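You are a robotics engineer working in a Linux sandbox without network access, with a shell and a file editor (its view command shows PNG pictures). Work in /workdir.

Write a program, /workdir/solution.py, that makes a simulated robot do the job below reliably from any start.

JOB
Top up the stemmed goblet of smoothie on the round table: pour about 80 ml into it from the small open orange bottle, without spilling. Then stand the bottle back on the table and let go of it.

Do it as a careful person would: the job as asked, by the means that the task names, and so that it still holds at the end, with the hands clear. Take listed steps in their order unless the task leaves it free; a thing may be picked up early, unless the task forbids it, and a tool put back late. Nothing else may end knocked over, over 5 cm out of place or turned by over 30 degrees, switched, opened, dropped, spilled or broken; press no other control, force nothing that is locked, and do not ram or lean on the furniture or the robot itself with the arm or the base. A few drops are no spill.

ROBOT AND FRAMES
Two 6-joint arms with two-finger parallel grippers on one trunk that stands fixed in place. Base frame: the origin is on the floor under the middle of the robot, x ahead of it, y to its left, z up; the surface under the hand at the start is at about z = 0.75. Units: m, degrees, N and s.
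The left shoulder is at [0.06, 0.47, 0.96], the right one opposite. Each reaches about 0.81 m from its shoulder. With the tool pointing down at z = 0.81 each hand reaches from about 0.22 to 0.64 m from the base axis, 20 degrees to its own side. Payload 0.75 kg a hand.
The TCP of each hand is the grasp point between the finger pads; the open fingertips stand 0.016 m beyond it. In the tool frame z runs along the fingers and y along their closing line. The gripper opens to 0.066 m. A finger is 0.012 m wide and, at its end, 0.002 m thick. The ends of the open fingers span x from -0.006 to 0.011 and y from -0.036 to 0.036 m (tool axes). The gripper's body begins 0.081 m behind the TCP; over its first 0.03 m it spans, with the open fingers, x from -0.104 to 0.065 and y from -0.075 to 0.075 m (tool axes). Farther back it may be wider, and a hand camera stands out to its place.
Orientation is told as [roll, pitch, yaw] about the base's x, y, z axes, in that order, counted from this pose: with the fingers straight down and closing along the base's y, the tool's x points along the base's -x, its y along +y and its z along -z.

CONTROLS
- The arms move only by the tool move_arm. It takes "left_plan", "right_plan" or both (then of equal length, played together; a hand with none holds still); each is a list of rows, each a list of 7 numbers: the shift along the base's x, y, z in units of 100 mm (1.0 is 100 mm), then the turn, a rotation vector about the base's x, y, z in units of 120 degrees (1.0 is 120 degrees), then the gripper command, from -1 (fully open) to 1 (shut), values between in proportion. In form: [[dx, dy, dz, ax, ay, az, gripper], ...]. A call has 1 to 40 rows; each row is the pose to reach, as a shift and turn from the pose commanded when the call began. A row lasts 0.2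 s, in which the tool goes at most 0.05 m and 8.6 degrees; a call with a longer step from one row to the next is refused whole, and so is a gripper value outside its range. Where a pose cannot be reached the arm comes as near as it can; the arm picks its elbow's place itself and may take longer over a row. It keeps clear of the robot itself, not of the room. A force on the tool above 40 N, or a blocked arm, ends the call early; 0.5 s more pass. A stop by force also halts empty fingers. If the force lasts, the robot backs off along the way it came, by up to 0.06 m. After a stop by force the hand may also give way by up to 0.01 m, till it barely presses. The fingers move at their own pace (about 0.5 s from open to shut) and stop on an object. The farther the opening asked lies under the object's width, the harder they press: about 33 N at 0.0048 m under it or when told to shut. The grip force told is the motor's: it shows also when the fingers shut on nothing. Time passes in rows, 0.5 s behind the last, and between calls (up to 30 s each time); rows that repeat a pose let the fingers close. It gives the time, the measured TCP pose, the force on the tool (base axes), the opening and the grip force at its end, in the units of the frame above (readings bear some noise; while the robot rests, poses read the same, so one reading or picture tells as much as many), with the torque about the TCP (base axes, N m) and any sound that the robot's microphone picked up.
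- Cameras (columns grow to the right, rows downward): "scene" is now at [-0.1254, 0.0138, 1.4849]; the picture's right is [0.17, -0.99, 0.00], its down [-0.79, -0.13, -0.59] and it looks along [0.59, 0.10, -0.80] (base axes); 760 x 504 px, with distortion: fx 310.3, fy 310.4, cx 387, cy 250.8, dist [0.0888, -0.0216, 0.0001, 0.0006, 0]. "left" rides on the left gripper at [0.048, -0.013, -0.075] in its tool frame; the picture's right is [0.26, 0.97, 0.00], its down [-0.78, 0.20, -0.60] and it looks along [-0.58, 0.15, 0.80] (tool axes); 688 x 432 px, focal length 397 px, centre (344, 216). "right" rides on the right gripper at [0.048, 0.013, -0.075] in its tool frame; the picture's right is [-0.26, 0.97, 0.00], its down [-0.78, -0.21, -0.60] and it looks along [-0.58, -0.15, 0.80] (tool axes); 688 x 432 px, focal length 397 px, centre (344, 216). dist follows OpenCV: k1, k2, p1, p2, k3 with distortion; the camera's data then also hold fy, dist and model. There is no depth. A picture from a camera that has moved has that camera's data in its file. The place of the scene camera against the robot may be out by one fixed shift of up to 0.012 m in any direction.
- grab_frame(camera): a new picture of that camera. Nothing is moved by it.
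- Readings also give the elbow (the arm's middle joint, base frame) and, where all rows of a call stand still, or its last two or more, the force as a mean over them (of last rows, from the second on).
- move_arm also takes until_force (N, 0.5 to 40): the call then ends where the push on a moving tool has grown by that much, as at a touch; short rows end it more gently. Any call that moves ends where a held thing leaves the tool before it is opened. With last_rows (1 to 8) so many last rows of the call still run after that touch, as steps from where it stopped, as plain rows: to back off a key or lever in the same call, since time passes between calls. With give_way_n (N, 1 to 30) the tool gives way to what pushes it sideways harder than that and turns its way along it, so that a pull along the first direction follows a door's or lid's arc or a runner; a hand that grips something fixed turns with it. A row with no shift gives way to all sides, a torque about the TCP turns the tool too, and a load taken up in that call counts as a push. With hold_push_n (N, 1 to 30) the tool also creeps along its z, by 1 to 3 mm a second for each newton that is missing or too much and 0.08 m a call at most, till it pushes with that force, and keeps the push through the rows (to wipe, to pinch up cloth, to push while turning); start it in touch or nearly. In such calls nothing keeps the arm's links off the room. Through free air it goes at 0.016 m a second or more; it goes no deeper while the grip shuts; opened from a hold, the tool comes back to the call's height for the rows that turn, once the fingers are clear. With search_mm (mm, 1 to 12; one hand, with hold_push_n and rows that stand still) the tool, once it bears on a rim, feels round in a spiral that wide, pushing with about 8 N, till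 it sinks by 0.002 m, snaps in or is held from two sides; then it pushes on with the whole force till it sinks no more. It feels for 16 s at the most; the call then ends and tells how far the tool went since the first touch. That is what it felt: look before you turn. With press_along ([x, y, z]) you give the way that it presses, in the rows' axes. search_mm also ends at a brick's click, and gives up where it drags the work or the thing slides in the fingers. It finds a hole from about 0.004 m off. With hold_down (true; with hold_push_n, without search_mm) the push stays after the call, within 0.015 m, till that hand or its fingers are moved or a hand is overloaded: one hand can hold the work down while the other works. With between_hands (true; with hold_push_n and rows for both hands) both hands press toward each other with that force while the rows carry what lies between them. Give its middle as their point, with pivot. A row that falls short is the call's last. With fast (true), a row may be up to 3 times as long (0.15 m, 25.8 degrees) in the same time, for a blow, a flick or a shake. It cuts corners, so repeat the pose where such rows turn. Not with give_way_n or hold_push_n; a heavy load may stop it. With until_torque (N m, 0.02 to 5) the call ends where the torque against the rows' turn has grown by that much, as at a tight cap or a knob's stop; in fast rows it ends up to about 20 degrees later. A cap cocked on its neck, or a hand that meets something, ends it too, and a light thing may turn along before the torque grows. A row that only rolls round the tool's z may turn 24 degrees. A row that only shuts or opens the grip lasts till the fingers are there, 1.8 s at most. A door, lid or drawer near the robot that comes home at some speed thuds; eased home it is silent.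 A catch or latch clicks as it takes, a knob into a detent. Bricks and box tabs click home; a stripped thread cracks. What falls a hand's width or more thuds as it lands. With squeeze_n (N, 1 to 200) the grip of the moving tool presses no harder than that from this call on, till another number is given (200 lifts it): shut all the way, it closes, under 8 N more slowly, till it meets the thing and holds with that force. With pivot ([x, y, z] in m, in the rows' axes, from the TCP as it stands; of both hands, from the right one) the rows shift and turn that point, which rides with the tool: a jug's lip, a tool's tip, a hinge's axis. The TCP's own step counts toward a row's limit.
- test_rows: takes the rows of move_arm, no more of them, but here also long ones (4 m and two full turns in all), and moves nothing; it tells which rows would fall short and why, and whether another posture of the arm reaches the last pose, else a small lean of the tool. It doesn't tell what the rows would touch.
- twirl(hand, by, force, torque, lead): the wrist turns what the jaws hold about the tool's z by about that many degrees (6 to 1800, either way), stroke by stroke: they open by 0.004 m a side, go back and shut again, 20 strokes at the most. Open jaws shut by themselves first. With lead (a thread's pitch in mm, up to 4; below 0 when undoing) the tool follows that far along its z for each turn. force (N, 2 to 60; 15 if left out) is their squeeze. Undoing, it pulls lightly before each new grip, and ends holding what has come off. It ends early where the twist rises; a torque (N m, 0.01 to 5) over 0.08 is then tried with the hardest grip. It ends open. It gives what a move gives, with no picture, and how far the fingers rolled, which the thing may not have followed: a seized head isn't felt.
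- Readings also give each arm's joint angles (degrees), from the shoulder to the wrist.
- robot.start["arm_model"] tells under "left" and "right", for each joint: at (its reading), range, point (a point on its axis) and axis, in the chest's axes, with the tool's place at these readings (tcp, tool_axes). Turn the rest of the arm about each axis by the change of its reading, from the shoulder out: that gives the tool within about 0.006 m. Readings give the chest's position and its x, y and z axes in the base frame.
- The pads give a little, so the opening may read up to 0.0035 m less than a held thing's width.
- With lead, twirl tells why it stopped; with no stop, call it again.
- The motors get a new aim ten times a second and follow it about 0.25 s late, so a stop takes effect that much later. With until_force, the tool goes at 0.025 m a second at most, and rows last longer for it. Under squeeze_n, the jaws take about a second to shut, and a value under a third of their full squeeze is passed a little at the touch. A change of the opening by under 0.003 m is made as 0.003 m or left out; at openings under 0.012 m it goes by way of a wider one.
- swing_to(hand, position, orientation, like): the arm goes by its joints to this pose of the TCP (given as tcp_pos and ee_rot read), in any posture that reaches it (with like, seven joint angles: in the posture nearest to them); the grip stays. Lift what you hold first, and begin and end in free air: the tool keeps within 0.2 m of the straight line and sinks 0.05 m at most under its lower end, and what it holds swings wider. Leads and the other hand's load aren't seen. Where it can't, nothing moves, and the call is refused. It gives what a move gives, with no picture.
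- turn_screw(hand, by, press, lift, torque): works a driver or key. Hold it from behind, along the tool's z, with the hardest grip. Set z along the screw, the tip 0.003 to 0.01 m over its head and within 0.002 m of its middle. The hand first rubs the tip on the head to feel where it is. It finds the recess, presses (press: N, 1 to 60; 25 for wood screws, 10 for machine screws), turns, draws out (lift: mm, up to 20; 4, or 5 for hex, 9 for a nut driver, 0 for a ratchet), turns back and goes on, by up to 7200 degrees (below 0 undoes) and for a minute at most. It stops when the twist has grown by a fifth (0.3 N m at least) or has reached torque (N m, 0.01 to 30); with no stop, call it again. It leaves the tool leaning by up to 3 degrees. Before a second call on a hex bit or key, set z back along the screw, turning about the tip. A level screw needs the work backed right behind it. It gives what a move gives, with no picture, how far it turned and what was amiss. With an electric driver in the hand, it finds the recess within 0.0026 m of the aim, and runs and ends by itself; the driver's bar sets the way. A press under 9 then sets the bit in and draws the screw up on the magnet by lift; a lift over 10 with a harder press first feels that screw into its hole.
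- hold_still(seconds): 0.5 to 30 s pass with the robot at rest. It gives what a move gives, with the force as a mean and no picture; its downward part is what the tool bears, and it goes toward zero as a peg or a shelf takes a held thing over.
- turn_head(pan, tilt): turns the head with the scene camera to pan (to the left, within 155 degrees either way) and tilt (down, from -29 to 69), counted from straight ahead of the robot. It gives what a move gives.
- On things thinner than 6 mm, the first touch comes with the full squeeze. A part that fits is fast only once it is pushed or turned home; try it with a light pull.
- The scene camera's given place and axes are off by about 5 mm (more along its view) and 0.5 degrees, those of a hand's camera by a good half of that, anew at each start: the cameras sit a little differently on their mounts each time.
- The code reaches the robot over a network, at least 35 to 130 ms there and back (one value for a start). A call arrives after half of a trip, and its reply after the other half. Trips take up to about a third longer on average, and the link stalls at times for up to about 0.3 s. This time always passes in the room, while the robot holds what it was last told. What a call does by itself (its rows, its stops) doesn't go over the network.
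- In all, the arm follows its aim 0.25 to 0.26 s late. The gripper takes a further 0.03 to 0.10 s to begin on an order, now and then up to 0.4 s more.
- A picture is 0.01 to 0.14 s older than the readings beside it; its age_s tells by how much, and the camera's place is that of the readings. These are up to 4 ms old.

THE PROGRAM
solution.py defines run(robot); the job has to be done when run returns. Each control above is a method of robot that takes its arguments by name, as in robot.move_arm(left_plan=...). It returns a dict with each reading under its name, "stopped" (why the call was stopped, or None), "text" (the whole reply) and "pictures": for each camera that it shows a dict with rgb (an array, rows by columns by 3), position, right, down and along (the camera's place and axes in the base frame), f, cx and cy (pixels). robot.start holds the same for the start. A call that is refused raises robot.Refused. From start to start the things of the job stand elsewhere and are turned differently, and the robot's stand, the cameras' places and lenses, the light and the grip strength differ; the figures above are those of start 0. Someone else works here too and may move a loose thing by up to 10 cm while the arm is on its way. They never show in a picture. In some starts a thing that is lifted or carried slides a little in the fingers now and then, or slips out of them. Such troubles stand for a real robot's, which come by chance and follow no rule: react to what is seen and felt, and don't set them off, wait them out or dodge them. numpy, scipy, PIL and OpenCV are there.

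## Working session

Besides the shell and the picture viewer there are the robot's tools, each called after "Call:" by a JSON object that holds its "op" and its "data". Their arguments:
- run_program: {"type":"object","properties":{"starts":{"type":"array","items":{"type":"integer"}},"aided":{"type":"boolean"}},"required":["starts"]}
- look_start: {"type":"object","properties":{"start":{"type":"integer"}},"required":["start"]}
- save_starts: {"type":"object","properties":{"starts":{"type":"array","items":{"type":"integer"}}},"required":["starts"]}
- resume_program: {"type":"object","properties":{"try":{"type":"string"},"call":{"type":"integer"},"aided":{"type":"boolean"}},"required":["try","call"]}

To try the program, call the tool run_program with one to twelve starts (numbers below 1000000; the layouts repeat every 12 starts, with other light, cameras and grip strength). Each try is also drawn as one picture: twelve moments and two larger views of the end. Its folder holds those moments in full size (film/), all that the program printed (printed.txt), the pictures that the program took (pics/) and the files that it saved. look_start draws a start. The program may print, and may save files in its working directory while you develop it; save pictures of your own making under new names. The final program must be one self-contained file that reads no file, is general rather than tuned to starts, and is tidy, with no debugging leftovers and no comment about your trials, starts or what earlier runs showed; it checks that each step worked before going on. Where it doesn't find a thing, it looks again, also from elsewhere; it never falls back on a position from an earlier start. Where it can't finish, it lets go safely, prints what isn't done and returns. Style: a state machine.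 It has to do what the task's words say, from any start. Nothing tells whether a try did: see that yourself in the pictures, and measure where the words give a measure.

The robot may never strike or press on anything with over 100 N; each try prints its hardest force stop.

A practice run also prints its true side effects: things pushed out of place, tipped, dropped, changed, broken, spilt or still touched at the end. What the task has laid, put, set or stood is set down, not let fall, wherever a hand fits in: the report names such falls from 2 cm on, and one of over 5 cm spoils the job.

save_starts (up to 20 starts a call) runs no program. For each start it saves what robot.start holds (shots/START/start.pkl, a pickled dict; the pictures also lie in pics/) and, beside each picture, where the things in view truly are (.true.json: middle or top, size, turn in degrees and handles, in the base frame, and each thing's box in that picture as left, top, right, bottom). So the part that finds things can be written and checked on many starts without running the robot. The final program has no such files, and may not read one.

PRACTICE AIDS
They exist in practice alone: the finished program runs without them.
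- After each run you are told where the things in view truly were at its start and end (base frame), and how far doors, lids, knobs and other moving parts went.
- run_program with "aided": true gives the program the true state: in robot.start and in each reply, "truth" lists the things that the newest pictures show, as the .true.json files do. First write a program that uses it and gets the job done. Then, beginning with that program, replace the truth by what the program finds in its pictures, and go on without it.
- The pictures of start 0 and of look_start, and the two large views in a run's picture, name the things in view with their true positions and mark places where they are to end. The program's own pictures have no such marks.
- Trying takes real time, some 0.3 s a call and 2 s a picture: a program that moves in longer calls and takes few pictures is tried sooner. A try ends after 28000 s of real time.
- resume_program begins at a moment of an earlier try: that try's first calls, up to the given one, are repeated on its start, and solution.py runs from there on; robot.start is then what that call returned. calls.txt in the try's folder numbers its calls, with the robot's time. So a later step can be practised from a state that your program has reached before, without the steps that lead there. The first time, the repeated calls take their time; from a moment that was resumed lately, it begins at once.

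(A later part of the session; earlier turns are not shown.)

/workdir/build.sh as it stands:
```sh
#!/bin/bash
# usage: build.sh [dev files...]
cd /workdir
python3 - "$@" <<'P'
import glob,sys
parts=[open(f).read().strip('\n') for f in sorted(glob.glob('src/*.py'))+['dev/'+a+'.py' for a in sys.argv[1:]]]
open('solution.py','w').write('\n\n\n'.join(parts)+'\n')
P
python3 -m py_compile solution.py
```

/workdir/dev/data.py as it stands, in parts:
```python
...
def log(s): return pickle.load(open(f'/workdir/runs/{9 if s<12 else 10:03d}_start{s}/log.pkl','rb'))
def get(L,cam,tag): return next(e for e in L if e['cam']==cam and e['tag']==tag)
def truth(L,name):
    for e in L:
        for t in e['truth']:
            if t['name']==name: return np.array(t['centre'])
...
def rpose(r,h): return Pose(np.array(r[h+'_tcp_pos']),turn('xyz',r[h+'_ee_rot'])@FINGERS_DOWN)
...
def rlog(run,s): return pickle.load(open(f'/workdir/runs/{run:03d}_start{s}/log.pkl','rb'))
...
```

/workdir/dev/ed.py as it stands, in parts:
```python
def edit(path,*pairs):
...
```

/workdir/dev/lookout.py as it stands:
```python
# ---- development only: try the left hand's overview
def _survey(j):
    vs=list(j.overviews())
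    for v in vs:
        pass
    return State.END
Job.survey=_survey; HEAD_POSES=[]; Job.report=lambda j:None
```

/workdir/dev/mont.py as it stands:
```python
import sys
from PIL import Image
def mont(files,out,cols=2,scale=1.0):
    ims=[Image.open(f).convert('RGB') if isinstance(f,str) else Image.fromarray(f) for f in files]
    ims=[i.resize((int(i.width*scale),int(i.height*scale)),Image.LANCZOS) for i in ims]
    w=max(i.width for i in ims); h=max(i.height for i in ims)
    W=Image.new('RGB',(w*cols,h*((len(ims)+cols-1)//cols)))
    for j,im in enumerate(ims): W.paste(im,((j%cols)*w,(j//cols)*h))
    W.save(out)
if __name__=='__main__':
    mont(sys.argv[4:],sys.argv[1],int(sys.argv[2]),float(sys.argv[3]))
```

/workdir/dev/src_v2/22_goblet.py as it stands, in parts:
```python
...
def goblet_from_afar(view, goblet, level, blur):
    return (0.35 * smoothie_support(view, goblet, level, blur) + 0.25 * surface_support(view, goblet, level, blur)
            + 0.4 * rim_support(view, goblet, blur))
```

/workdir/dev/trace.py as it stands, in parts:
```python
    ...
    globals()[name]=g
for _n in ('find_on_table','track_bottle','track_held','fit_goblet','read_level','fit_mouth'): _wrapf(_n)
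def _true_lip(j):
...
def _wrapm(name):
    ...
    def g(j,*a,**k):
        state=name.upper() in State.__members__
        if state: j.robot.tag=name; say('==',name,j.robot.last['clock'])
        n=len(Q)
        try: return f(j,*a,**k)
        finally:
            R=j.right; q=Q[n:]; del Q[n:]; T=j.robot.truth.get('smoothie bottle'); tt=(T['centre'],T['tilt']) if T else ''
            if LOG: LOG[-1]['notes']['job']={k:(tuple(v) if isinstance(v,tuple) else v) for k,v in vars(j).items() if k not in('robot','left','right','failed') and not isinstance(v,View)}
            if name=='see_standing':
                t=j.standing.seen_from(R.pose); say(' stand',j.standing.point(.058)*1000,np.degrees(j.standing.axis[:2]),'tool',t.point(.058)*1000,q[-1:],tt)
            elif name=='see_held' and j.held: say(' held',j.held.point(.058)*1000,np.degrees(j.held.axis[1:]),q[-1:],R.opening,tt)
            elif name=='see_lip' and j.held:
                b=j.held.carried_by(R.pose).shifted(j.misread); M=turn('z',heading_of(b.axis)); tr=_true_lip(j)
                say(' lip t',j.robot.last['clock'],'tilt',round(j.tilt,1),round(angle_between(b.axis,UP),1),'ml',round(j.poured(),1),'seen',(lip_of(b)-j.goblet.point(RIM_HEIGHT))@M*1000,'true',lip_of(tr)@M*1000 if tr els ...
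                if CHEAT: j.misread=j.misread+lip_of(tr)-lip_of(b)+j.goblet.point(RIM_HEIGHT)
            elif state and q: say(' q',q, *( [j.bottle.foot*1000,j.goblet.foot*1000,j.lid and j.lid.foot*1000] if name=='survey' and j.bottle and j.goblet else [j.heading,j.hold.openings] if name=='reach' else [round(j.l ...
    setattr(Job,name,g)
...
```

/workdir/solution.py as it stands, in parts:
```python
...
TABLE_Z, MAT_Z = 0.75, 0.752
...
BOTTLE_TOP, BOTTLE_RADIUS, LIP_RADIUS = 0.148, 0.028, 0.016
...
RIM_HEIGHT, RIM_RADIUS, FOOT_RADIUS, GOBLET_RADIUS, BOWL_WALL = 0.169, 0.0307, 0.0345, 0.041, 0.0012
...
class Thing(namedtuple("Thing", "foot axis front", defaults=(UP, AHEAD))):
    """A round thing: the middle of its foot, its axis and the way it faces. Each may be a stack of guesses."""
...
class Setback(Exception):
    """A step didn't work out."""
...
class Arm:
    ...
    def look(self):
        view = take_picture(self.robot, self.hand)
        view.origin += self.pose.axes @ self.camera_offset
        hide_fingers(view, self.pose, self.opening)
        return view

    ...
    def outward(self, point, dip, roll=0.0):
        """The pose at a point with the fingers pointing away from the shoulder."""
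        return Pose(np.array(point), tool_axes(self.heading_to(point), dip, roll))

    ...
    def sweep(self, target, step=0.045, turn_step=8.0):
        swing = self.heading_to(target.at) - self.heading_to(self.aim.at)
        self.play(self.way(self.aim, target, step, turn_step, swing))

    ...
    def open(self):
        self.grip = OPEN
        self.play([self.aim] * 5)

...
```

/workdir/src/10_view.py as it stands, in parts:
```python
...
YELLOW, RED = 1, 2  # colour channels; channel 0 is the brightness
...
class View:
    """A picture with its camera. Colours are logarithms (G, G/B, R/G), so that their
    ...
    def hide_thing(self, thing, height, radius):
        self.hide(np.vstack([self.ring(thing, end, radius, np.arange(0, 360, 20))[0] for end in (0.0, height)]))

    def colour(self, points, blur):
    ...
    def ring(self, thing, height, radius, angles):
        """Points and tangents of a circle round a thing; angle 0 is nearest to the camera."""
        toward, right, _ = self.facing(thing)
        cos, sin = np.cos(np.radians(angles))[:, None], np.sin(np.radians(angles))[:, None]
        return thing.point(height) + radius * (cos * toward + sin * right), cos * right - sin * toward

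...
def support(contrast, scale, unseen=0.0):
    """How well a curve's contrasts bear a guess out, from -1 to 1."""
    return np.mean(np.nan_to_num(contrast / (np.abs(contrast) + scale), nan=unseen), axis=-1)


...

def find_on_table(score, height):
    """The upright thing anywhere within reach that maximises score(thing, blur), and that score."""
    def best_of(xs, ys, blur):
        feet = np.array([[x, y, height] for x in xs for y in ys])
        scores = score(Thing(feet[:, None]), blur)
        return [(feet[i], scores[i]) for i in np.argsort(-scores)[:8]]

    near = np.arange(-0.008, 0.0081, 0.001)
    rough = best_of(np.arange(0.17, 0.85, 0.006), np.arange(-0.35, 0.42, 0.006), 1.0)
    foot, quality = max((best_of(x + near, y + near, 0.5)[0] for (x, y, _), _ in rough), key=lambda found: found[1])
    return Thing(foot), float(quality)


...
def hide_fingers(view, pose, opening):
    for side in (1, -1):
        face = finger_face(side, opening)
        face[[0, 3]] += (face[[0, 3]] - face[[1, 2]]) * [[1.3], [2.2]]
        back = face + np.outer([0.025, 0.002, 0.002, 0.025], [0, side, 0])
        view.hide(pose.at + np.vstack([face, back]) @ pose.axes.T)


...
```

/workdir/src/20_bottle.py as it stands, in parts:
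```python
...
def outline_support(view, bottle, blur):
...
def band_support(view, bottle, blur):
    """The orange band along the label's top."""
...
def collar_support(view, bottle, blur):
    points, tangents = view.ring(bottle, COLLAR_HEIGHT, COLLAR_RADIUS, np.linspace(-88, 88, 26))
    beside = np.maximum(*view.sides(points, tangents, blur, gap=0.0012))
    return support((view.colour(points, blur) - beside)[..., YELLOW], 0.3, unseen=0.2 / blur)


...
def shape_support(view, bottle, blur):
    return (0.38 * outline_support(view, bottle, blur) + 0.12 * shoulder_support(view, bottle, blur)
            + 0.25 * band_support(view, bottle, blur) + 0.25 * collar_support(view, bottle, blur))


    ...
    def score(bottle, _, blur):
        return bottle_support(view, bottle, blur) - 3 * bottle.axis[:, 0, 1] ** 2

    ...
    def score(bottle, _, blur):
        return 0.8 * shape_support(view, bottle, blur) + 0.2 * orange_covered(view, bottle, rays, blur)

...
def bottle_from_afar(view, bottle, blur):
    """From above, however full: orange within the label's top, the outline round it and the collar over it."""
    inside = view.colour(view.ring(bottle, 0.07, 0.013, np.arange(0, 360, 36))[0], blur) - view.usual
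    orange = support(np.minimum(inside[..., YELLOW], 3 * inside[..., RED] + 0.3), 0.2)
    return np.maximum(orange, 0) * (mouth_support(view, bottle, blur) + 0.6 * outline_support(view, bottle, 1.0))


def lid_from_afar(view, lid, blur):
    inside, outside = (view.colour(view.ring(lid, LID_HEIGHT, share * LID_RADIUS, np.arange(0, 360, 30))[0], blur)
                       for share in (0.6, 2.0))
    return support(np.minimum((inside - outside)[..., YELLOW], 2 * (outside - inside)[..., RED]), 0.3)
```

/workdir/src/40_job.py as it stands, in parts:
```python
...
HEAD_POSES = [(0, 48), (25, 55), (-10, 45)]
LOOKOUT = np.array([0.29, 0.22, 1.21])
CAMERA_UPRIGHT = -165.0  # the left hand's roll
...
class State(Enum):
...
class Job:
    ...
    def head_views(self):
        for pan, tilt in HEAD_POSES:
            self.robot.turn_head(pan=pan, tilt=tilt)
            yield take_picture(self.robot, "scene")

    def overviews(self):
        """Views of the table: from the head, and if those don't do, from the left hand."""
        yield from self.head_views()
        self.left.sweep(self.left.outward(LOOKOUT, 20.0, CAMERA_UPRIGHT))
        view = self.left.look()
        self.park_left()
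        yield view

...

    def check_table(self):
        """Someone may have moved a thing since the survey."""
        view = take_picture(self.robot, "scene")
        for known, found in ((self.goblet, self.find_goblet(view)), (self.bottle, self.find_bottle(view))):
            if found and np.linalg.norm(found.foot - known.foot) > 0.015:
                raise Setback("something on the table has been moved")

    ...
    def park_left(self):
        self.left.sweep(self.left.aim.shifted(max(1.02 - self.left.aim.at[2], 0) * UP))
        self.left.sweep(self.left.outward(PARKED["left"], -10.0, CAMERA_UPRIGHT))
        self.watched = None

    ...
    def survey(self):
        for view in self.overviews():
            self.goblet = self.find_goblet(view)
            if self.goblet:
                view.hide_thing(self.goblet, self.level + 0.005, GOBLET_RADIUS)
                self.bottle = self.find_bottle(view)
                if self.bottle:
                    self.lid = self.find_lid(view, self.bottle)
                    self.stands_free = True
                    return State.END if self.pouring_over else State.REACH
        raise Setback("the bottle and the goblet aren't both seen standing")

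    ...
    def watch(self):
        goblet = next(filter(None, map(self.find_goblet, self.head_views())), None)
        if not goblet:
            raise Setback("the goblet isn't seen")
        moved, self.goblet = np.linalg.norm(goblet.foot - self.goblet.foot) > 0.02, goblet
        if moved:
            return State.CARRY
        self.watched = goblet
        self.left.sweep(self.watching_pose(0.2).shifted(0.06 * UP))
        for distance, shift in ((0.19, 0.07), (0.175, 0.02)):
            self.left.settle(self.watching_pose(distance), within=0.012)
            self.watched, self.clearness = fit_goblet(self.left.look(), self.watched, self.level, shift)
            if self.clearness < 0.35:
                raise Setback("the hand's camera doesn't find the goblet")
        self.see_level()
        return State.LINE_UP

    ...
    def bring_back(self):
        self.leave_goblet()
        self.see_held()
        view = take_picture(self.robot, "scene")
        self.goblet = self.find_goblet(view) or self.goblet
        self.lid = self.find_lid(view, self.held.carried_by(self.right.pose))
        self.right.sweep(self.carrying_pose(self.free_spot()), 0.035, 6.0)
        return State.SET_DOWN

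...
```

Call:
{"op": "run_program", "data": {"starts": [4,8,10,5,2,7], "aided": true}}

```text
start 4: the program ran to its end; ended at 20 s after 8 calls; force stops 0; side effects: none; picture: runs/027_start4/film.png
truly, at the start (base frame, m): smoothie bottle middle [0.345, 0.03, 0.824], turned -98.0 degrees; goblet middle [0.687, -0.172, 0.837], turned -106.0 degrees; lid middle [0.33, 0.18, 0.757], turned -90.0 degrees
truly, at the end (base frame, m): smoothie bottle middle [0.345, 0.03, 0.824], turned -98.0 degrees; goblet middle [0.687, -0.172, 0.837], turned -106.0 degrees; placemat middle [0.701, 0.421, 0.752], its own corners [[0.465, 0.589, 0.753], [0.459, 0.273, 0.755], [0.922, 0.262, 0.756], [0.928, 0.577, 0.751]], 100% lying open; lid middle [0.33, 0.18, 0.757], turned -90.0 degrees

start 8: the program ran to its end; ended at 19 s after 8 calls; force stops 0; side effects: none; picture: runs/027_start8/film.png
truly, at the start (base frame, m): smoothie bottle middle [0.217, 0.135, 0.824], turned -8.0 degrees; goblet middle [0.591, 0.029, 0.837], turned -74.0 degrees; lid middle [0.28, 0.28, 0.757], turned -90.0 degrees
truly, at the end (base frame, m): smoothie bottle middle [0.217, 0.135, 0.824], turned -8.0 degrees; goblet middle [0.591, 0.029, 0.837], turned -74.0 degrees; placemat middle [0.651, 0.52, 0.752], its own corners [[0.415, 0.689, 0.753], [0.409, 0.373, 0.755], [0.872, 0.361, 0.756], [0.878, 0.677, 0.751]], 100% lying open; lid middle [0.28, 0.28, 0.757], turned -90.0 degrees

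start 10: the program ran to its end; ended at 19 s after 8 calls; force stops 0; side effects: none; picture: runs/027_start10/film.png
truly, at the start (base frame, m): smoothie bottle middle [0.406, 0.0, 0.824], turned -131.0 degrees; goblet middle [0.569, 0.04, 0.838], turned -142.0 degrees; lid middle [0.38, 0.28, 0.757], turned -90.0 degrees
truly, at the end (base frame, m): smoothie bottle middle [0.406, 0.0, 0.824], turned -131.0 degrees; goblet middle [0.569, 0.04, 0.838], turned -142.0 degrees; lid middle [0.38, 0.28, 0.757], turned -90.0 degrees; placemat middle [0.751, 0.521, 0.752], its own corners [[0.515, 0.689, 0.753], [0.509, 0.373, 0.755], [0.972, 0.362, 0.756], [0.978, 0.677, 0.751]], 100% lying open

start 5: the program ran to its end; ended at 19 s after 8 calls; force stops 0; side effects: none; picture: runs/027_start5/film.png
truly, at the start (base frame, m): smoothie bottle middle [0.261, -0.064, 0.824], turned -139.0 degrees; goblet middle [0.516, -0.091, 0.837], turned 155.0 degrees; lid middle [0.28, 0.18, 0.757], turned -90.0 degrees
truly, at the end (base frame, m): smoothie bottle middle [0.261, -0.064, 0.824], turned -139.0 degrees; goblet middle [0.516, -0.091, 0.837], turned 155.0 degrees; placemat middle [0.651, 0.421, 0.752], its own corners [[0.415, 0.589, 0.753], [0.409, 0.273, 0.755], [0.872, 0.262, 0.756], [0.878, 0.577, 0.751]], 100% lying open

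start 2: the program ran to its end; ended at 19 s after 8 calls; force stops 0; side effects: none; picture: runs/027_start2/film.png
truly, at the start (base frame, m): smoothie bottle middle [0.312, -0.076, 0.824], turned -94.0 degrees; goblet middle [0.526, -0.167, 0.837], turned 176.0 degrees
truly, at the end (base frame, m): smoothie bottle middle [0.312, -0.076, 0.824], turned -94.0 degrees; goblet middle [0.526, -0.167, 0.837], turned 176.0 degrees; placemat middle [0.651, 0.42, 0.752], its own corners [[0.415, 0.589, 0.753], [0.409, 0.273, 0.755], [0.872, 0.261, 0.756], [0.878, 0.577, 0.751]], 100% lying open; placemat middle [0.645, -0.086, 0.752], its own corners [[0.401, 0.072, 0.752], [0.41, -0.244, 0.752], [0.873, -0.235, 0.753], [0.864, 0.081, 0.752]], 100% lying open

start 7: the program ran to its end; ended at 19 s after 8 calls; force stops 0; side effects: none; picture: runs/027_start7/film.png
truly, at the start (base frame, m): smoothie bottle middle [0.326, -0.051, 0.824], turned -112.0 degrees; goblet middle [0.566, 0.025, 0.838], turned 37.0 degrees; lid middle [0.28, 0.23, 0.757], turned -90.0 degrees
truly, at the end (base frame, m): smoothie bottle middle [0.326, -0.051, 0.824], turned -112.0 degrees; goblet middle [0.566, 0.025, 0.838], turned 37.0 degrees; placemat middle [0.651, 0.471, 0.752], its own corners [[0.415, 0.639, 0.753], [0.409, 0.323, 0.755], [0.872, 0.312, 0.756], [0.878, 0.627, 0.751]], 100% lying open; lid middle [0.28, 0.23, 0.757], turned -90.0 degrees
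```

```bash
cd /workdir/dev && cat > f4.py <<'E'
from data import *
ims=[]
def near(view,b,blur): return 0.6*outline_support(view,b,2*blur)+0.4*band_support(view,b,2*blur)+0.4*collar_support(view,b,2*blur)
for s in (4,8,10,5,2,7):
    L=rlog(27,s); e=[e for e in L if e['cam']=='left'][-1]; v=View(e['pic']); hide_fingers(v,rpose(e['r'],'left'),.066); ims.append(e['pic']['rgb']); o=[]
    tb,tg=truth(log(s),'smoothie bottle'),truth(log(s),'goblet')
    g,q=find_on_table(lambda t,bl:goblet_from_afar(v,t,.09,bl),.752); o.append(f'g {(g.foot-tg)[:2]*1000} {q:.2f}')
    for f in (bottle_from_afar,lambda v,t,bl:shape_support(v,t,2*bl)):
        b,q=find_on_table(lambda t,bl:f(v,t,bl),.75); o.append(f'b {(b.foot-tb)[:2]*1000} {q:.2f}')
    v.hide_thing(b,.148,.035); o.append('%.2f'%find_on_table(lambda t,bl:f(v,t,bl),.75)[1])
    v=View(get(log(s),'scene','survey')['pic']); b,q=find_on_table(lambda t,bl:f(v,t,bl),.75); v.hide_thing(b,.148,.035);  o.append(f'scene {(b.foot-tb)[:2]*1000} {q:.2f} %.2f'%find_on_table(lambda t,bl:f(v,t,bl),.75)[1])
    print(s,*o)
mont(ims,'/tmp/a.png',3,.7)
E
python3 f4.py
```

```text
4 g [ 15. -14.] 0.45 b [ 4. -5.] 0.58 b [  9. -14.] 0.42 0.25 scene [5. 4.] 0.43 0.34
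8 g [-12.  14.] 0.53 b [-6. 14.] 0.24 b [-9. -5.] 0.39 0.30 scene [12.  5.] 0.40 0.28
10 g [ 4. -3.] 0.55 b [-218. -318.] 0.20 b [-3.  4.] 0.42 0.29 scene [ 3. 12.] 0.42 0.27
5 g [-15.  34.] 0.52 b [ 327. -239.] 0.18 b [ 587. -209.] 0.32 0.27 scene [5. 1.] 0.44 0.29
2 g [-12.  25.] 0.46 b [ 279. -239.] 0.17 b [ 286. -282.] 0.29 0.31 scene [16.  2.] 0.45 0.27
7 g [-10.  26.] 0.49 b [ 286. -250.] 0.18 b [-1.  0.] 0.37 0.32 scene [10. -3.] 0.46 0.25
```

View /tmp/a.png

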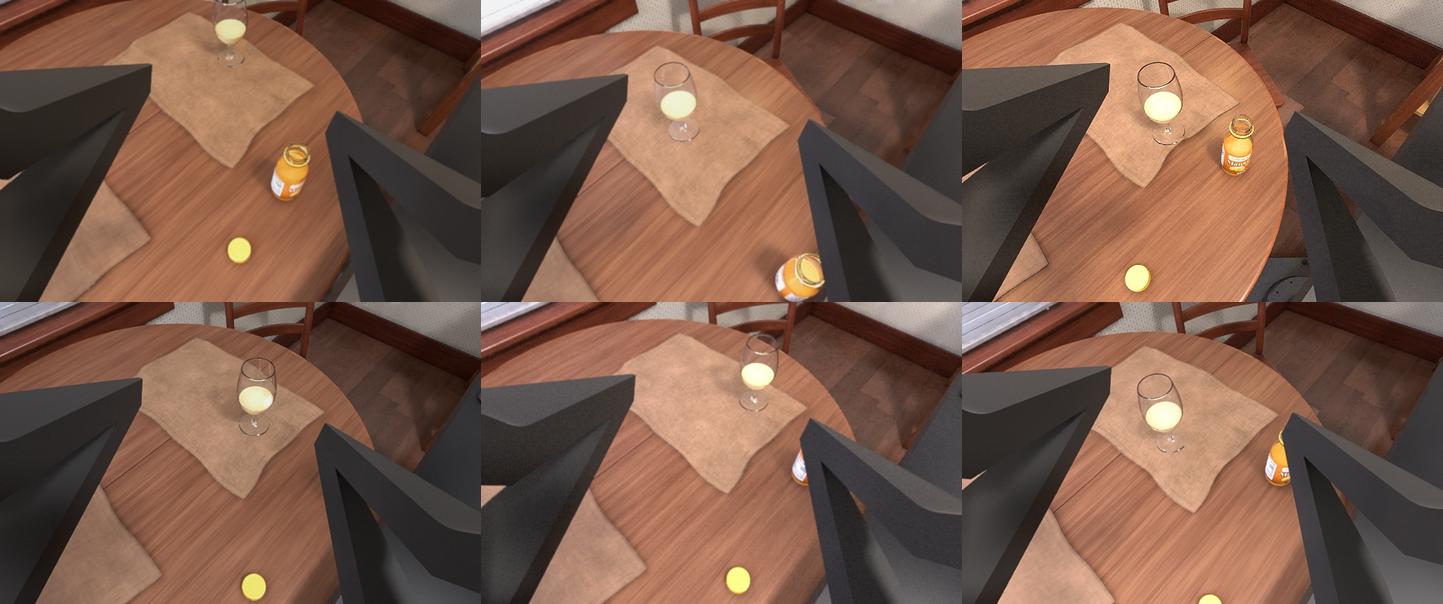

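```bash
cd /workdir/dev && cat > f5.py <<'E'
from data import *
def near(view,b,blur):
    inside=view.colour(view.ring(b,.095,.013,np.arange(0,360,36))[0],blur)-view.usual
    return np.maximum(support(inside[...,YELLOW]-.15,0.1),0)*shape_support(view,b,2*blur)
for run,s in ((27,4),(27,8),(27,10),(27,7),(26,10),(26,4)):
    L=rlog(run,s); e=[e for e in L if e['cam']=='left'][-1]; v=View(e['pic']); hide_fingers(v,rpose(e['r'],'left'),.066); o=[]
    tb=truth(log(s),'smoothie bottle'); f=near
    b,q=find_on_table(lambda t,bl:f(v,t,bl),.75); o.append(f'b {(b.foot-tb)[:2]*1000} {q:.2f}')
    v.hide_thing(b,.148,.035); o.append('%.2f'%find_on_table(lambda t,bl:f(v,t,bl),.75)[1])
    print(s,*o)
for s in (8,20,12,13,14,15,16,17,18,19,21,22):
    L=rlog(24,s); print(s,[round(find_on_table(lambda t,bl,v=View(get(L,'scene',k)['pic']):near(v,t,bl),.75)[1],2) for k in('reach','watch')],end=' ')
E
python3 f5.py
```

```text
4 b [  9. -13.] 0.32 0.07
8 b [-7. -4.] 0.17 0.07
10 b [ 2. -7.] 0.28 0.09
7 b [-5. 28.] 0.10 0.05
10 b [22.  9.] 0.26 0.14
4 b [  0. -20.] 0.27 0.10
8 [0.35, 0.17] 20 [0.32, 0.15] 12 [0.41, 0.31] 13 [0.34, 0.11] 14 [0.35, 0.13] 15 [0.33, 0.15] 16 [0.37, 0.12] 17 [0.35, 0.13] 18 [0.35, 0.14] 19 [0.36, 0.14] 21 [0.39, 0.12] 22 [0.4, 0.11] 
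```

```bash
cd /workdir/dev && python3 - <<'E'
from ed import edit
edit('../src/20_bottle.py',('def lid_from_afar','''def bottle_in_glare(view, bottle, blur):
    """As bottle_from_afar, where the picture is so bright that orange shows as yellow."""
    inside = view.colour(view.ring(bottle, 0.095, 0.013, np.arange(0, 360, 36))[0], blur) - view.usual
    return np.maximum(support(inside[..., YELLOW] - 0.15, 0.1), 0) * shape_support(view, bottle, 2 * blur)


def find_bottle(view):
    return (find_on_table(lambda thing, blur: bottle_from_afar(view, thing, blur), TABLE_Z, 0.42)
            or find_on_table(lambda thing, blur: bottle_in_glare(view, thing, blur), TABLE_Z, 0.23))


def lid_from_afar'''))
open('../src/20_bottle.py','a').write('''

def find_lid(view):
    return find_on_table(lambda thing, blur: lid_from_afar(view, thing, blur), TABLE_Z, 0.3)
''')
open('../src/22_goblet.py','a').write('''

def find_goblet(view, level):
    return find_on_table(lambda thing, blur: goblet_from_afar(view, thing, level, blur), MAT_Z, 0.37)
''')
edit('../src/10_view.py',('def find_on_table(score, height):','def find_on_table(score, height, needed):'),
('maximises score(thing, blur), and that score."""\n    def best_of','maximises score(thing, blur); None if it scores too low."""\n    def best_of'),
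('    return Thing(foot), float(quality)','    return Thing(foot) if quality > needed else None'))
edit('../src/40_job.py',("LOOKOUT = np.array([0.29, 0.22, 1.21])","LOOKOUTS = np.array([[0.29, 0.22, 1.21], [0.2, 0.16, 1.21]])"),
(("        self.left.sweep(self.left.outward(LOOKOUT,","    def check_table"),'''        for lookout in LOOKOUTS:
            self.left.sweep(self.left.outward(lookout, 20.0, CAMERA_UPRIGHT))
            view = self.left.look()
            self.park_left()
            yield view

    def see_lid(self, view, bottle):
        view.hide_thing(bottle, BOTTLE_TOP, BOTTLE_RADIUS)
        view.hide_thing(self.goblet, RIM_HEIGHT, GOBLET_RADIUS)
        self.lid = find_lid(view)

'''),
("((self.goblet, self.find_goblet(view)), (self.bottle, self.find_bottle(view)))","((self.goblet, find_goblet(view, self.level)), (self.bottle, find_bottle(view)))"),
(("        for view in self.overviews():","        raise Setback(\"the bottle and the goblet"),'''        goblet = bottle = None
        for view in self.overviews():
            goblet = goblet or find_goblet(view, self.level)
            if goblet:
                view.hide_thing(goblet, self.level + 0.005, GOBLET_RADIUS)
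            bottle = bottle or find_bottle(view)
            if goblet and bottle:
                self.goblet, self.bottle, self.stands_free = goblet, bottle, True
                self.see_lid(view, bottle)
                return State.END if self.pouring_over else State.REACH
'''),
("next(filter(None, map(self.find_goblet, self.head_views())), None)","next(filter(None, (find_goblet(view, self.level) for view in self.head_views())), None)"),
("""        self.goblet = self.find_goblet(view) or self.goblet
        self.lid = self.find_lid(view,""","""        self.goblet = find_goblet(view, self.level) or self.goblet
        self.see_lid(view,"""))
edit('trace.py',("'find_on_table',",""),("elif state and q:","elif state and (q or name=='survey'):"))
edit('lookout.py',("        pass\n","        g,b=find_goblet(v,.09),find_bottle(v); print(g and g.foot*1000,b and b.foot*1000)\n"))
E
cd .. && ./build.sh spy trace lookout; grep -n "find_" solution.py
```

```text
262:def find_on_table(score, height, needed):
483:def find_bottle(view):
484:    return (find_on_table(lambda thing, blur: bottle_from_afar(view, thing, blur), TABLE_Z, 0.42)
485:            or find_on_table(lambda thing, blur: bottle_in_glare(view, thing, blur), TABLE_Z, 0.23))
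494:def find_lid(view):
495:    return find_on_table(lambda thing, blur: lid_from_afar(view, thing, blur), TABLE_Z, 0.3)
566:def find_goblet(view, level):
567:    return find_on_table(lambda thing, blur: goblet_from_afar(view, thing, level, blur), MAT_Z, 0.37)
813:        self.lid = find_lid(view)
818:        for known, found in ((self.goblet, find_goblet(view, self.level)), (self.bottle, find_bottle(view))):
947:            goblet = goblet or find_goblet(view, self.level)
950:            bottle = bottle or find_bottle(view)
1009:        goblet = next(filter(None, (find_goblet(view, self.level) for view in self.head_views())), None)
1078:        self.goblet = find_goblet(view, self.level) or self.goblet
1233:        g,b=find_goblet(v,.09),find_bottle(v); print(g and g.foot*1000,b and b.foot*1000)
```

Call:
{"op": "run_program", "data": {"starts": [8,5,2,7], "aided": true}}

```text
start 8: the program ran to its end; ended at 32 s after 14 calls; force stops 0; side effects: none; picture: runs/028_start8/film.png
truly, at the start (base frame, m): smoothie bottle middle [0.217, 0.135, 0.824], turned -8.0 degrees; goblet middle [0.591, 0.029, 0.837], turned -74.0 degrees; lid middle [0.28, 0.28, 0.757], turned -90.0 degrees
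truly, at the end (base frame, m): smoothie bottle middle [0.217, 0.135, 0.824], turned -8.0 degrees; goblet middle [0.591, 0.029, 0.837], turned -74.0 degrees; placemat middle [0.651, 0.52, 0.752], its own corners [[0.415, 0.689, 0.753], [0.409, 0.373, 0.755], [0.872, 0.361, 0.756], [0.878, 0.677, 0.751]], 100% lying open; lid middle [0.28, 0.28, 0.757], turned -90.0 degrees
[579.  43. 752.] None
None [213. 141. 750.]

start 5: the program ran to its end; ended at 32 s after 14 calls; force stops 0; side effects: none; picture: runs/028_start5/film.png
truly, at the start (base frame, m): smoothie bottle middle [0.261, -0.064, 0.824], turned -139.0 degrees; goblet middle [0.516, -0.091, 0.837], turned 155.0 degrees; lid middle [0.28, 0.18, 0.757], turned -90.0 degrees
truly, at the end (base frame, m): smoothie bottle middle [0.261, -0.064, 0.824], turned -139.0 degrees; goblet middle [0.516, -0.091, 0.837], turned 155.0 degrees; placemat middle [0.651, 0.421, 0.752], its own corners [[0.415, 0.589, 0.753], [0.409, 0.273, 0.755], [0.872, 0.262, 0.756], [0.878, 0.577, 0.751]], 100% lying open
[501. -57. 752.] None
None [263. -35. 750.]

start 2: the program ran to its end; ended at 32 s after 14 calls; force stops 0; side effects: none; picture: runs/028_start2/film.png
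truly, at the start (base frame, m): smoothie bottle middle [0.312, -0.076, 0.824], turned -94.0 degrees; goblet middle [0.526, -0.167, 0.837], turned 176.0 degrees
truly, at the end (base frame, m): smoothie bottle middle [0.312, -0.076, 0.824], turned -94.0 degrees; goblet middle [0.526, -0.167, 0.837], turned 176.0 degrees; placemat middle [0.651, 0.42, 0.752], its own corners [[0.415, 0.589, 0.753], [0.409, 0.273, 0.755], [0.872, 0.261, 0.756], [0.878, 0.577, 0.751]], 100% lying open; placemat middle [0.645, -0.086, 0.752], its own corners [[0.401, 0.072, 0.752], [0.41, -0.244, 0.752], [0.873, -0.235, 0.753], [0.864, 0.081, 0.752]], 100% lying open
[ 514. -142.  752.] None
[ 516. -145.  752.] [312. -60. 750.]

start 7: the program ran to its end; ended at 32 s after 14 calls; force stops 0; side effects: none; picture: runs/028_start7/film.png
truly, at the start (base frame, m): smoothie bottle middle [0.326, -0.051, 0.824], turned -112.0 degrees; goblet middle [0.566, 0.025, 0.838], turned 37.0 degrees; lid middle [0.28, 0.23, 0.757], turned -90.0 degrees
truly, at the end (base frame, m): smoothie bottle middle [0.326, -0.051, 0.824], turned -112.0 degrees; goblet middle [0.566, 0.025, 0.838], turned 37.0 degrees; placemat middle [0.651, 0.471, 0.752], its own corners [[0.415, 0.639, 0.753], [0.409, 0.323, 0.755], [0.872, 0.312, 0.756], [0.878, 0.627, 0.751]], 100% lying open; lid middle [0.28, 0.23, 0.757], turned -90.0 degrees
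[556.  52. 752.] None
None [311. -37. 750.]
```

```bash
cd /workdir && ./build.sh spy trace
```

```text
(no output)
```

Call:
{"op": "run_program", "data": {"starts": [24,25,26,27,28,29,30,31,32,33,34,35]}}

```text
start 24: the program ran to its end; ended at 180 s after 161 calls; force stops 0; side effects: none; picture: runs/029_start24/film.png
truly, at the start (base frame, m): smoothie bottle middle [0.277, 0.074, 0.824], turned 114.0 degrees; goblet middle [0.457, -0.046, 0.838], turned 37.0 degrees; lid middle [0.28, 0.28, 0.757], turned -90.0 degrees
truly, at the end (base frame, m): smoothie bottle middle [0.277, 0.077, 0.824], turned 115.0 degrees; goblet middle [0.457, -0.046, 0.838], turned 37.0 degrees; placemat middle [0.651, 0.52, 0.752], its own corners [[0.415, 0.689, 0.753], [0.409, 0.373, 0.755], [0.872, 0.361, 0.756], [0.878, 0.677, 0.751]], 100% lying open; lid middle [0.28, 0.28, 0.757], turned -90.0 degrees
Poured about 81 ml.

start 25: the program ran to its end; ended at 263 s after 211 calls; force stops 0; side effects: none; picture: runs/029_start25/film.png
truly, at the start (base frame, m): smoothie bottle middle [0.346, 0.039, 0.824], turned 55.0 degrees; goblet middle [0.655, -0.119, 0.837], turned 84.0 degrees; lid middle [0.38, 0.23, 0.757], turned -90.0 degrees
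truly, at the end (base frame, m): smoothie bottle middle [0.345, 0.045, 0.824], turned 61.0 degrees; goblet middle [0.655, -0.119, 0.837], turned 84.0 degrees; lid middle [0.38, 0.23, 0.757], turned -90.0 degrees; placemat middle [0.751, 0.47, 0.752], its own corners [[0.515, 0.639, 0.753], [0.509, 0.323, 0.755], [0.972, 0.311, 0.756], [0.978, 0.627, 0.751]], 100% lying open
CARRY: the bottle has slid too far in the fingers
Poured about 83 ml.

start 26: the program ran to its end; ended at 168 s after 150 calls; force stops 0; side effects: none; picture: runs/029_start26/film.png
truly, at the start (base frame, m): smoothie bottle middle [0.312, -0.076, 0.824], turned -94.0 degrees; goblet middle [0.526, -0.167, 0.837], turned 176.0 degrees
truly, at the end (base frame, m): smoothie bottle middle [0.317, -0.074, 0.824], turned -97.0 degrees; goblet middle [0.526, -0.167, 0.837], turned 176.0 degrees; placemat middle [0.651, 0.421, 0.752], its own corners [[0.415, 0.589, 0.753], [0.409, 0.273, 0.755], [0.872, 0.262, 0.756], [0.878, 0.577, 0.751]], 100% lying open
Poured about 83 ml.

start 27: the program ran to its end; ended at 190 s after 183 calls; force stops 0; side effects: none; picture: runs/029_start27/film.png
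truly, at the start (base frame, m): smoothie bottle middle [0.351, -0.075, 0.824], turned 43.0 degrees; goblet middle [0.654, -0.142, 0.837], turned 84.0 degrees; lid middle [0.28, 0.18, 0.757], turned -90.0 degrees
truly, at the end (base frame, m): smoothie bottle middle [0.35, -0.071, 0.824], turned 43.0 degrees; goblet middle [0.654, -0.142, 0.837], turned 84.0 degrees; placemat middle [0.651, 0.421, 0.752], its own corners [[0.415, 0.589, 0.753], [0.409, 0.273, 0.755], [0.872, 0.262, 0.756], [0.878, 0.577, 0.751]], 100% lying open; lid middle [0.28, 0.18, 0.757], turned -90.0 degrees
Poured about 89 ml.

start 28: the program ran to its end; ended at 176 s after 160 calls; force stops 0; side effects: none; picture: runs/029_start28/film.png
truly, at the start (base frame, m): smoothie bottle middle [0.345, 0.03, 0.824], turned -98.0 degrees; goblet middle [0.687, -0.172, 0.837], turned -106.0 degrees; lid middle [0.33, 0.18, 0.757], turned -90.0 degrees
truly, at the end (base frame, m): smoothie bottle middle [0.345, 0.03, 0.824], turned -92.0 degrees; goblet middle [0.687, -0.172, 0.837], turned -106.0 degrees; placemat middle [0.701, 0.421, 0.752], its own corners [[0.465, 0.589, 0.753], [0.459, 0.273, 0.755], [0.922, 0.262, 0.756], [0.928, 0.577, 0.751]], 100% lying open; lid middle [0.33, 0.18, 0.757], turned -90.0 degrees
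Poured about 87 ml.

start 29: the program ran to its end; ended at 193 s after 171 calls; force stops 0; side effects: none; picture: runs/029_start29/film.png
truly, at the start (base frame, m): smoothie bottle middle [0.261, -0.064, 0.824], turned -139.0 degrees; goblet middle [0.516, -0.091, 0.837], turned 155.0 degrees
truly, at the end (base frame, m): smoothie bottle middle [0.261, -0.062, 0.824], turned -139.0 degrees; goblet middle [0.516, -0.091, 0.837], turned 155.0 degrees; placemat middle [0.651, 0.421, 0.752], its own corners [[0.415, 0.589, 0.753], [0.409, 0.273, 0.755], [0.872, 0.262, 0.756], [0.878, 0.577, 0.751]], 100% lying open
Poured about 80 ml.

start 30: the program ran to its end; ended at 182 s after 173 calls; force stops 0; side effects: none; picture: runs/029_start30/film.png
truly, at the start (base frame, m): smoothie bottle middle [0.384, 0.001, 0.824], turned 26.0 degrees; goblet middle [0.667, -0.091, 0.837], turned 66.0 degrees; lid middle [0.38, 0.23, 0.757], turned -90.0 degrees
truly, at the end (base frame, m): smoothie bottle middle [0.387, 0.007, 0.824], turned 25.0 degrees; goblet middle [0.667, -0.091, 0.837], turned 66.0 degrees; lid middle [0.38, 0.23, 0.757], turned -90.0 degrees; placemat middle [0.751, 0.47, 0.752], its own corners [[0.515, 0.639, 0.753], [0.509, 0.323, 0.755], [0.972, 0.311, 0.756], [0.978, 0.627, 0.751]], 100% lying open
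Poured about 83 ml.

start 31: the program ran to its end; ended at 168 s after 157 calls; force stops 0; side effects: none; picture: runs/029_start31/film.png
truly, at the start (base frame, m): smoothie bottle middle [0.326, -0.051, 0.824], turned -112.0 degrees; goblet middle [0.566, 0.025, 0.838], turned 37.0 degrees; lid middle [0.28, 0.23, 0.757], turned -90.0 degrees
truly, at the end (base frame, m): smoothie bottle middle [0.328, -0.048, 0.824], turned -112.0 degrees; goblet middle [0.566, 0.025, 0.838], turned 37.0 degrees; placemat middle [0.651, 0.471, 0.752], its own corners [[0.415, 0.639, 0.753], [0.409, 0.323, 0.755], [0.872, 0.312, 0.756], [0.878, 0.627, 0.751]], 100% lying open; lid middle [0.28, 0.23, 0.757], turned -90.0 degrees
Poured about 78 ml.

start 32: the program ran to its end; ended at 231 s after 204 calls; force stops 0; side effects: none; picture: runs/029_start32/film.png
truly, at the start (base frame, m): smoothie bottle middle [0.217, 0.135, 0.824], turned -8.0 degrees; goblet middle [0.591, 0.029, 0.837], turned -74.0 degrees; lid middle [0.28, 0.28, 0.757], turned -90.0 degrees
truly, at the end (base frame, m): smoothie bottle middle [0.248, 0.128, 0.824], turned -13.0 degrees; goblet middle [0.591, 0.03, 0.837], turned -74.0 degrees; placemat middle [0.651, 0.521, 0.752], its own corners [[0.415, 0.689, 0.753], [0.409, 0.373, 0.755], [0.872, 0.362, 0.756], [0.878, 0.677, 0.751]], 100% lying open; lid middle [0.28, 0.28, 0.757], turned -90.0 degrees
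SET_DOWN: the bottle isn't in the hand
Poured about 87 ml.

start 33: the program ran to its end; ended at 168 s after 153 calls; force stops 0; side effects: none; picture: runs/029_start33/film.png
truly, at the start (base frame, m): smoothie bottle middle [0.412, -0.03, 0.824], turned 164.0 degrees; goblet middle [0.604, -0.041, 0.837], turned 12.0 degrees; lid middle [0.38, 0.18, 0.757], turned -90.0 degrees
truly, at the end (base frame, m): smoothie bottle middle [0.412, -0.033, 0.824], turned 156.0 degrees; goblet middle [0.604, -0.041, 0.837], turned 12.0 degrees; placemat middle [0.751, 0.42, 0.752], its own corners [[0.515, 0.589, 0.753], [0.509, 0.273, 0.755], [0.972, 0.261, 0.756], [0.978, 0.577, 0.751]], 100% lying open; lid middle [0.38, 0.18, 0.757], turned -90.0 degrees
Poured about 82 ml.

start 34: the program ran to its end; ended at 171 s after 172 calls; force stops 0; side effects: none; picture: runs/029_start34/film.png
truly, at the start (base frame, m): smoothie bottle middle [0.406, 0.0, 0.824], turned -131.0 degrees; goblet middle [0.569, 0.04, 0.838], turned -142.0 degrees; lid middle [0.38, 0.28, 0.757], turned -90.0 degrees
truly, at the end (base frame, m): smoothie bottle middle [0.405, 0.006, 0.824], turned -143.0 degrees; goblet middle [0.569, 0.04, 0.838], turned -142.0 degrees; lid middle [0.38, 0.28, 0.757], turned -90.0 degrees; placemat middle [0.751, 0.52, 0.752], its own corners [[0.515, 0.689, 0.753], [0.509, 0.373, 0.755], [0.972, 0.361, 0.756], [0.978, 0.677, 0.751]], 100% lying open
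Poured about 79 ml.

start 35: the program ran to its end; ended at 184 s after 164 calls; force stops 0; side effects: none; picture: runs/029_start35/film.png
truly, at the start (base frame, m): smoothie bottle middle [0.328, -0.039, 0.824], turned -19.0 degrees; goblet middle [0.491, -0.102, 0.837], turned -152.0 degrees; lid middle [0.28, 0.23, 0.757], turned -90.0 degrees
truly, at the end (base frame, m): smoothie bottle middle [0.327, -0.034, 0.824], turned -19.0 degrees; goblet middle [0.491, -0.102, 0.837], turned -152.0 degrees; placemat middle [0.651, 0.471, 0.752], its own corners [[0.415, 0.639, 0.753], [0.409, 0.323, 0.755], [0.872, 0.312, 0.756], [0.878, 0.627, 0.751]], 100% lying open; lid middle [0.28, 0.23, 0.757], turned -90.0 degrees
Poured about 80 ml.
```

```bash
cd /workdir/runs && for s in 27 28 32; do echo == $s; grep " lip" 029_start$s/trace.txt | awk '{printf "%s/%s:%s  ", $5,$6,$8}'; echo; done; grep -v " lip" 029_start32/trace.txt | head -36 | cut -c1-130; echo; grep -v " lip" 029_start25/trace.txt | head -45 | cut -c1-130
```

```text
== 27
45.0/44.7:0.0  45.0/45.1:0.0  45.0/44.9:0.0  49.0/48.8:0.4  53.0/52.6:0.0  57.0/56.4:0.0  59.0/58.2:-0.4  61.0/60.5:0.4  63.0/62.5:0.9  65.0/63.6:0.4  67.0/66.3:0.4  69.0/68.1:0.4  71.0/69.8:0.4  73.0/71.8:0.4  75.0/74.2:0.4  77.0/75.5:0.0  79.0/78.0:6.4  81.0/79.7:18.8  83.0/81.3:26.5  84.9/83.8:47.6  86.1/84.9:62.6  86.7/85.1:68.4  87.1/85.6:75.3  87.5/85.9:77.8  87.9/86.7:78.7  88.3/86.8:88.7  
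== 28
45.0/45.3:0.0  45.0/45.4:0.0  45.0/44.9:0.0  49.0/48.6:-0.4  53.0/52.9:-0.4  57.0/57.3:-0.8  59.0/59.0:-0.8  61.0/60.6:-0.8  63.0/62.8:-0.4  65.0/64.8:-0.8  67.0/66.5:-0.4  69.0/68.9:-0.4  71.0/70.4:-0.4  73.0/72.4:1.3  75.0/74.6:11.6  77.0/76.3:25.9  78.9/78.3:43.0  80.3/79.8:62.3  80.9/80.8:70.1  81.3/81.0:75.0  81.7/81.5:77.0  82.1/81.7:78.5  82.5/82.2:83.4  
== 32
45.0/47.4:0.0  45.0/48.9:0.0  45.0/49.0:0.0  49.0/52.0:0.0  53.0/55.8:-0.4  57.0/59.1:0.0  59.0/61.6:0.4  61.0/63.1:0.0  63.0/64.5:0.0  65.0/66.4:0.0  67.0/68.6:0.0  69.0/69.7:0.0  71.0/72.1:0.0  73.0/73.7:1.2  75.0/75.8:8.0  77.0/77.8:19.7  79.0/79.5:36.8  80.5/80.5:42.4  81.9/81.5:58.6  82.7/82.8:64.4  83.2/83.1:70.2  83.6/83.6:75.6  84.0/84.1:77.0  84.4/84.0:78.0  84.8/84.9:85.4  
== prepare 0.0
== survey 10.1
 q [] [220. 131. 750.] [587.  27. 752.] [280. 270. 750.]
== reach 11.3
 q [0.5, 0.48, 0.41, 0.51] 75.0923200673249 (0.018, 0.045)
== grasp 20.6
 stand [209.2 143.  805. ] [-2.7  0.5] tool [  9.2  -3.5 106. ] [0.49] 
 stand [208.7 142.1 804.9] [-2.3  1.1] tool [ 13.1   0.7 108.1] [0.49] 
== lift 39.7
== set_down 41.0
 held [67.6 -0.7 36.3] [  0.2 -28.6] [] 0.0299 
== let_go 50.0
== back_off 52.5
== withdraw 57.8
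== survey 65.5
 q [] [266. 138. 750.] [587.  27. 752.] [277. 273. 750.]
== reach 66.5
 q [0.53, 0.42, 0.4, 0.53] 101.28280824080714 (0.042, 0.06)
== grasp 76.3
 stand [251.1 147.1 803. ] [-1.5  0.5] tool [-15.8   1.2  60.2] [0.51] 
 stand [252.9 144.7 802.3] [-2.2  2. ] tool [-3.  -0.9 24.4] [0.48] 
 stand [254.1 144.4 803.3] [-3.   2.1] tool [ 0.9 -1.5 -3.7] [0.39] 
 stand [252.9 147.1 806.5] [-1.9  0.1] tool [-1.7 -1.2 -2. ] [0.34] 
== lift 91.0
 held [-1.7 -1.2 -2. ] [ -0.  -15.8] [0.34] 0.0477 
== carry 93.0
 held [-4.6 -2.  -4. ] [  1.  -19.9] [0.33] 0.0452 
== watch 103.2
 q [0.47, 0.48, 0.38] 88.1
== line_up 112.6
 held [ 1.8 -1.2 -6.6] [  0.8 -21.1] [0.34] 0.0452 
 held [  3.8  -1.7 -11. ] [  1.4 -23.6] [0.35] 0.0436 
 held [  3.8  -1.7 -11. ] [  1.4 -23.6] [0.36] 0.0436 
== pour 127.6
 held [  3.8  -1.7 -11. ] [  1.4 -23.6] [0.35] 0.0436 
 held [  3.8  -1.7 -11. ] [  1.4 -23.6] [0.35] 0.0436 

== prepare 0.0
== survey 10.1
 q [] [341.  35. 750.] [ 646. -122.  752.] [368. 220. 750.]
== reach 11.5
 q [0.54, 0.47, 0.41, 0.54] 69.90687773562433 (0.042, 0.06)
== grasp 19.4
 stand [333.9  45.4 796.8] [5.2 2.7] tool [-15.8   3.   61.1] [0.5] 
 stand [334.2  45.5 797.2] [5.4 3. ] tool [-5.9 -0.6 27.1] [0.47] 
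 stand [337.5  46.7 800.5] [4.9 2.2] tool [-2.5 -2.3 -2.6] [0.39] 
 stand [336.3  51.7 804.9] [4.4 2.1] tool [-7.5  0.6 -0.8] [0.34] 
== lift 33.8
 held [22.4 -1.2  6.9] [ -0.3 -23.9] [0.33] 0.0442 
== carry 36.5
 held [18.  -0.6  8.1] [  2.1 -29.5] [0.35] 0.0442 
== recover 47.2
== bring_back 49.0
 held [18.  -0.6  8.1] [  2.1 -29.5] [0.36] 0.0442 
== set_down 59.0
 held [18.  -0.6  8.1] [  2.1 -29.5] [0.33] 0.0442 
== let_go 71.3
 stand [346.3  60.  802.1] [1.7 1.2] tool [13.9 -3.6 13. ] [0.37] 
== back_off 74.2
== withdraw 80.4
== survey 86.4
 q [] [336.  37. 750.] [ 647. -122.  752.] [367. 221. 750.]
== reach 87.5
 q [0.52, 0.46, 0.41, 0.52] 73.43706896644534 (0.042, 0.06)
== grasp 95.1
 stand [332.7  53.3 799. ] [3.8 0.5] tool [-17.4   0.6  64.2] [0.47] 
 stand [333.3  52.3 801.6] [3.9 1.3] tool [-9.9 -1.  25. ] [0.44] 
 stand [333.3  49.3 802.1] [4.9 2. ] tool [ 1.9  0.  -7.2] [0.37] 
 stand [334.2  50.1 802.8] [4.1 2. ] tool [-0.  -0.3 -1.5] [0.42] 
 stand [335.9  54.  806.5] [3.9 1.7] tool [-4.4 -0.5  1.8] [0.38] 
== lift 114.3
 held [-4.4 -0.5  1.8] [  1.  -14.6] [0.39] 0.0455 
== carry 116.5
 held [-4.4 -0.5  1.8] [  1.  -14.6] [0.39] 0.0455 
== watch 127.3
 q [0.56, 0.53, 0.47] 89.7
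== line_up 139.5
 held [-4.4 -0.5  1.8] [  1.  -14.6] [0.35] 0.0455 
 held [-2.2 -1.4 -1.5] [ -1.5 -13.8] [0.35] 0.0445 
 held [-2.2 -1.4 -1.5] [ -1.5 -13.8] [0.36] 0.0445 
== pour 155.8
 held [-2.2 -1.4 -1.5] [ -1.5 -13.8] [0.35] 0.0445 
```

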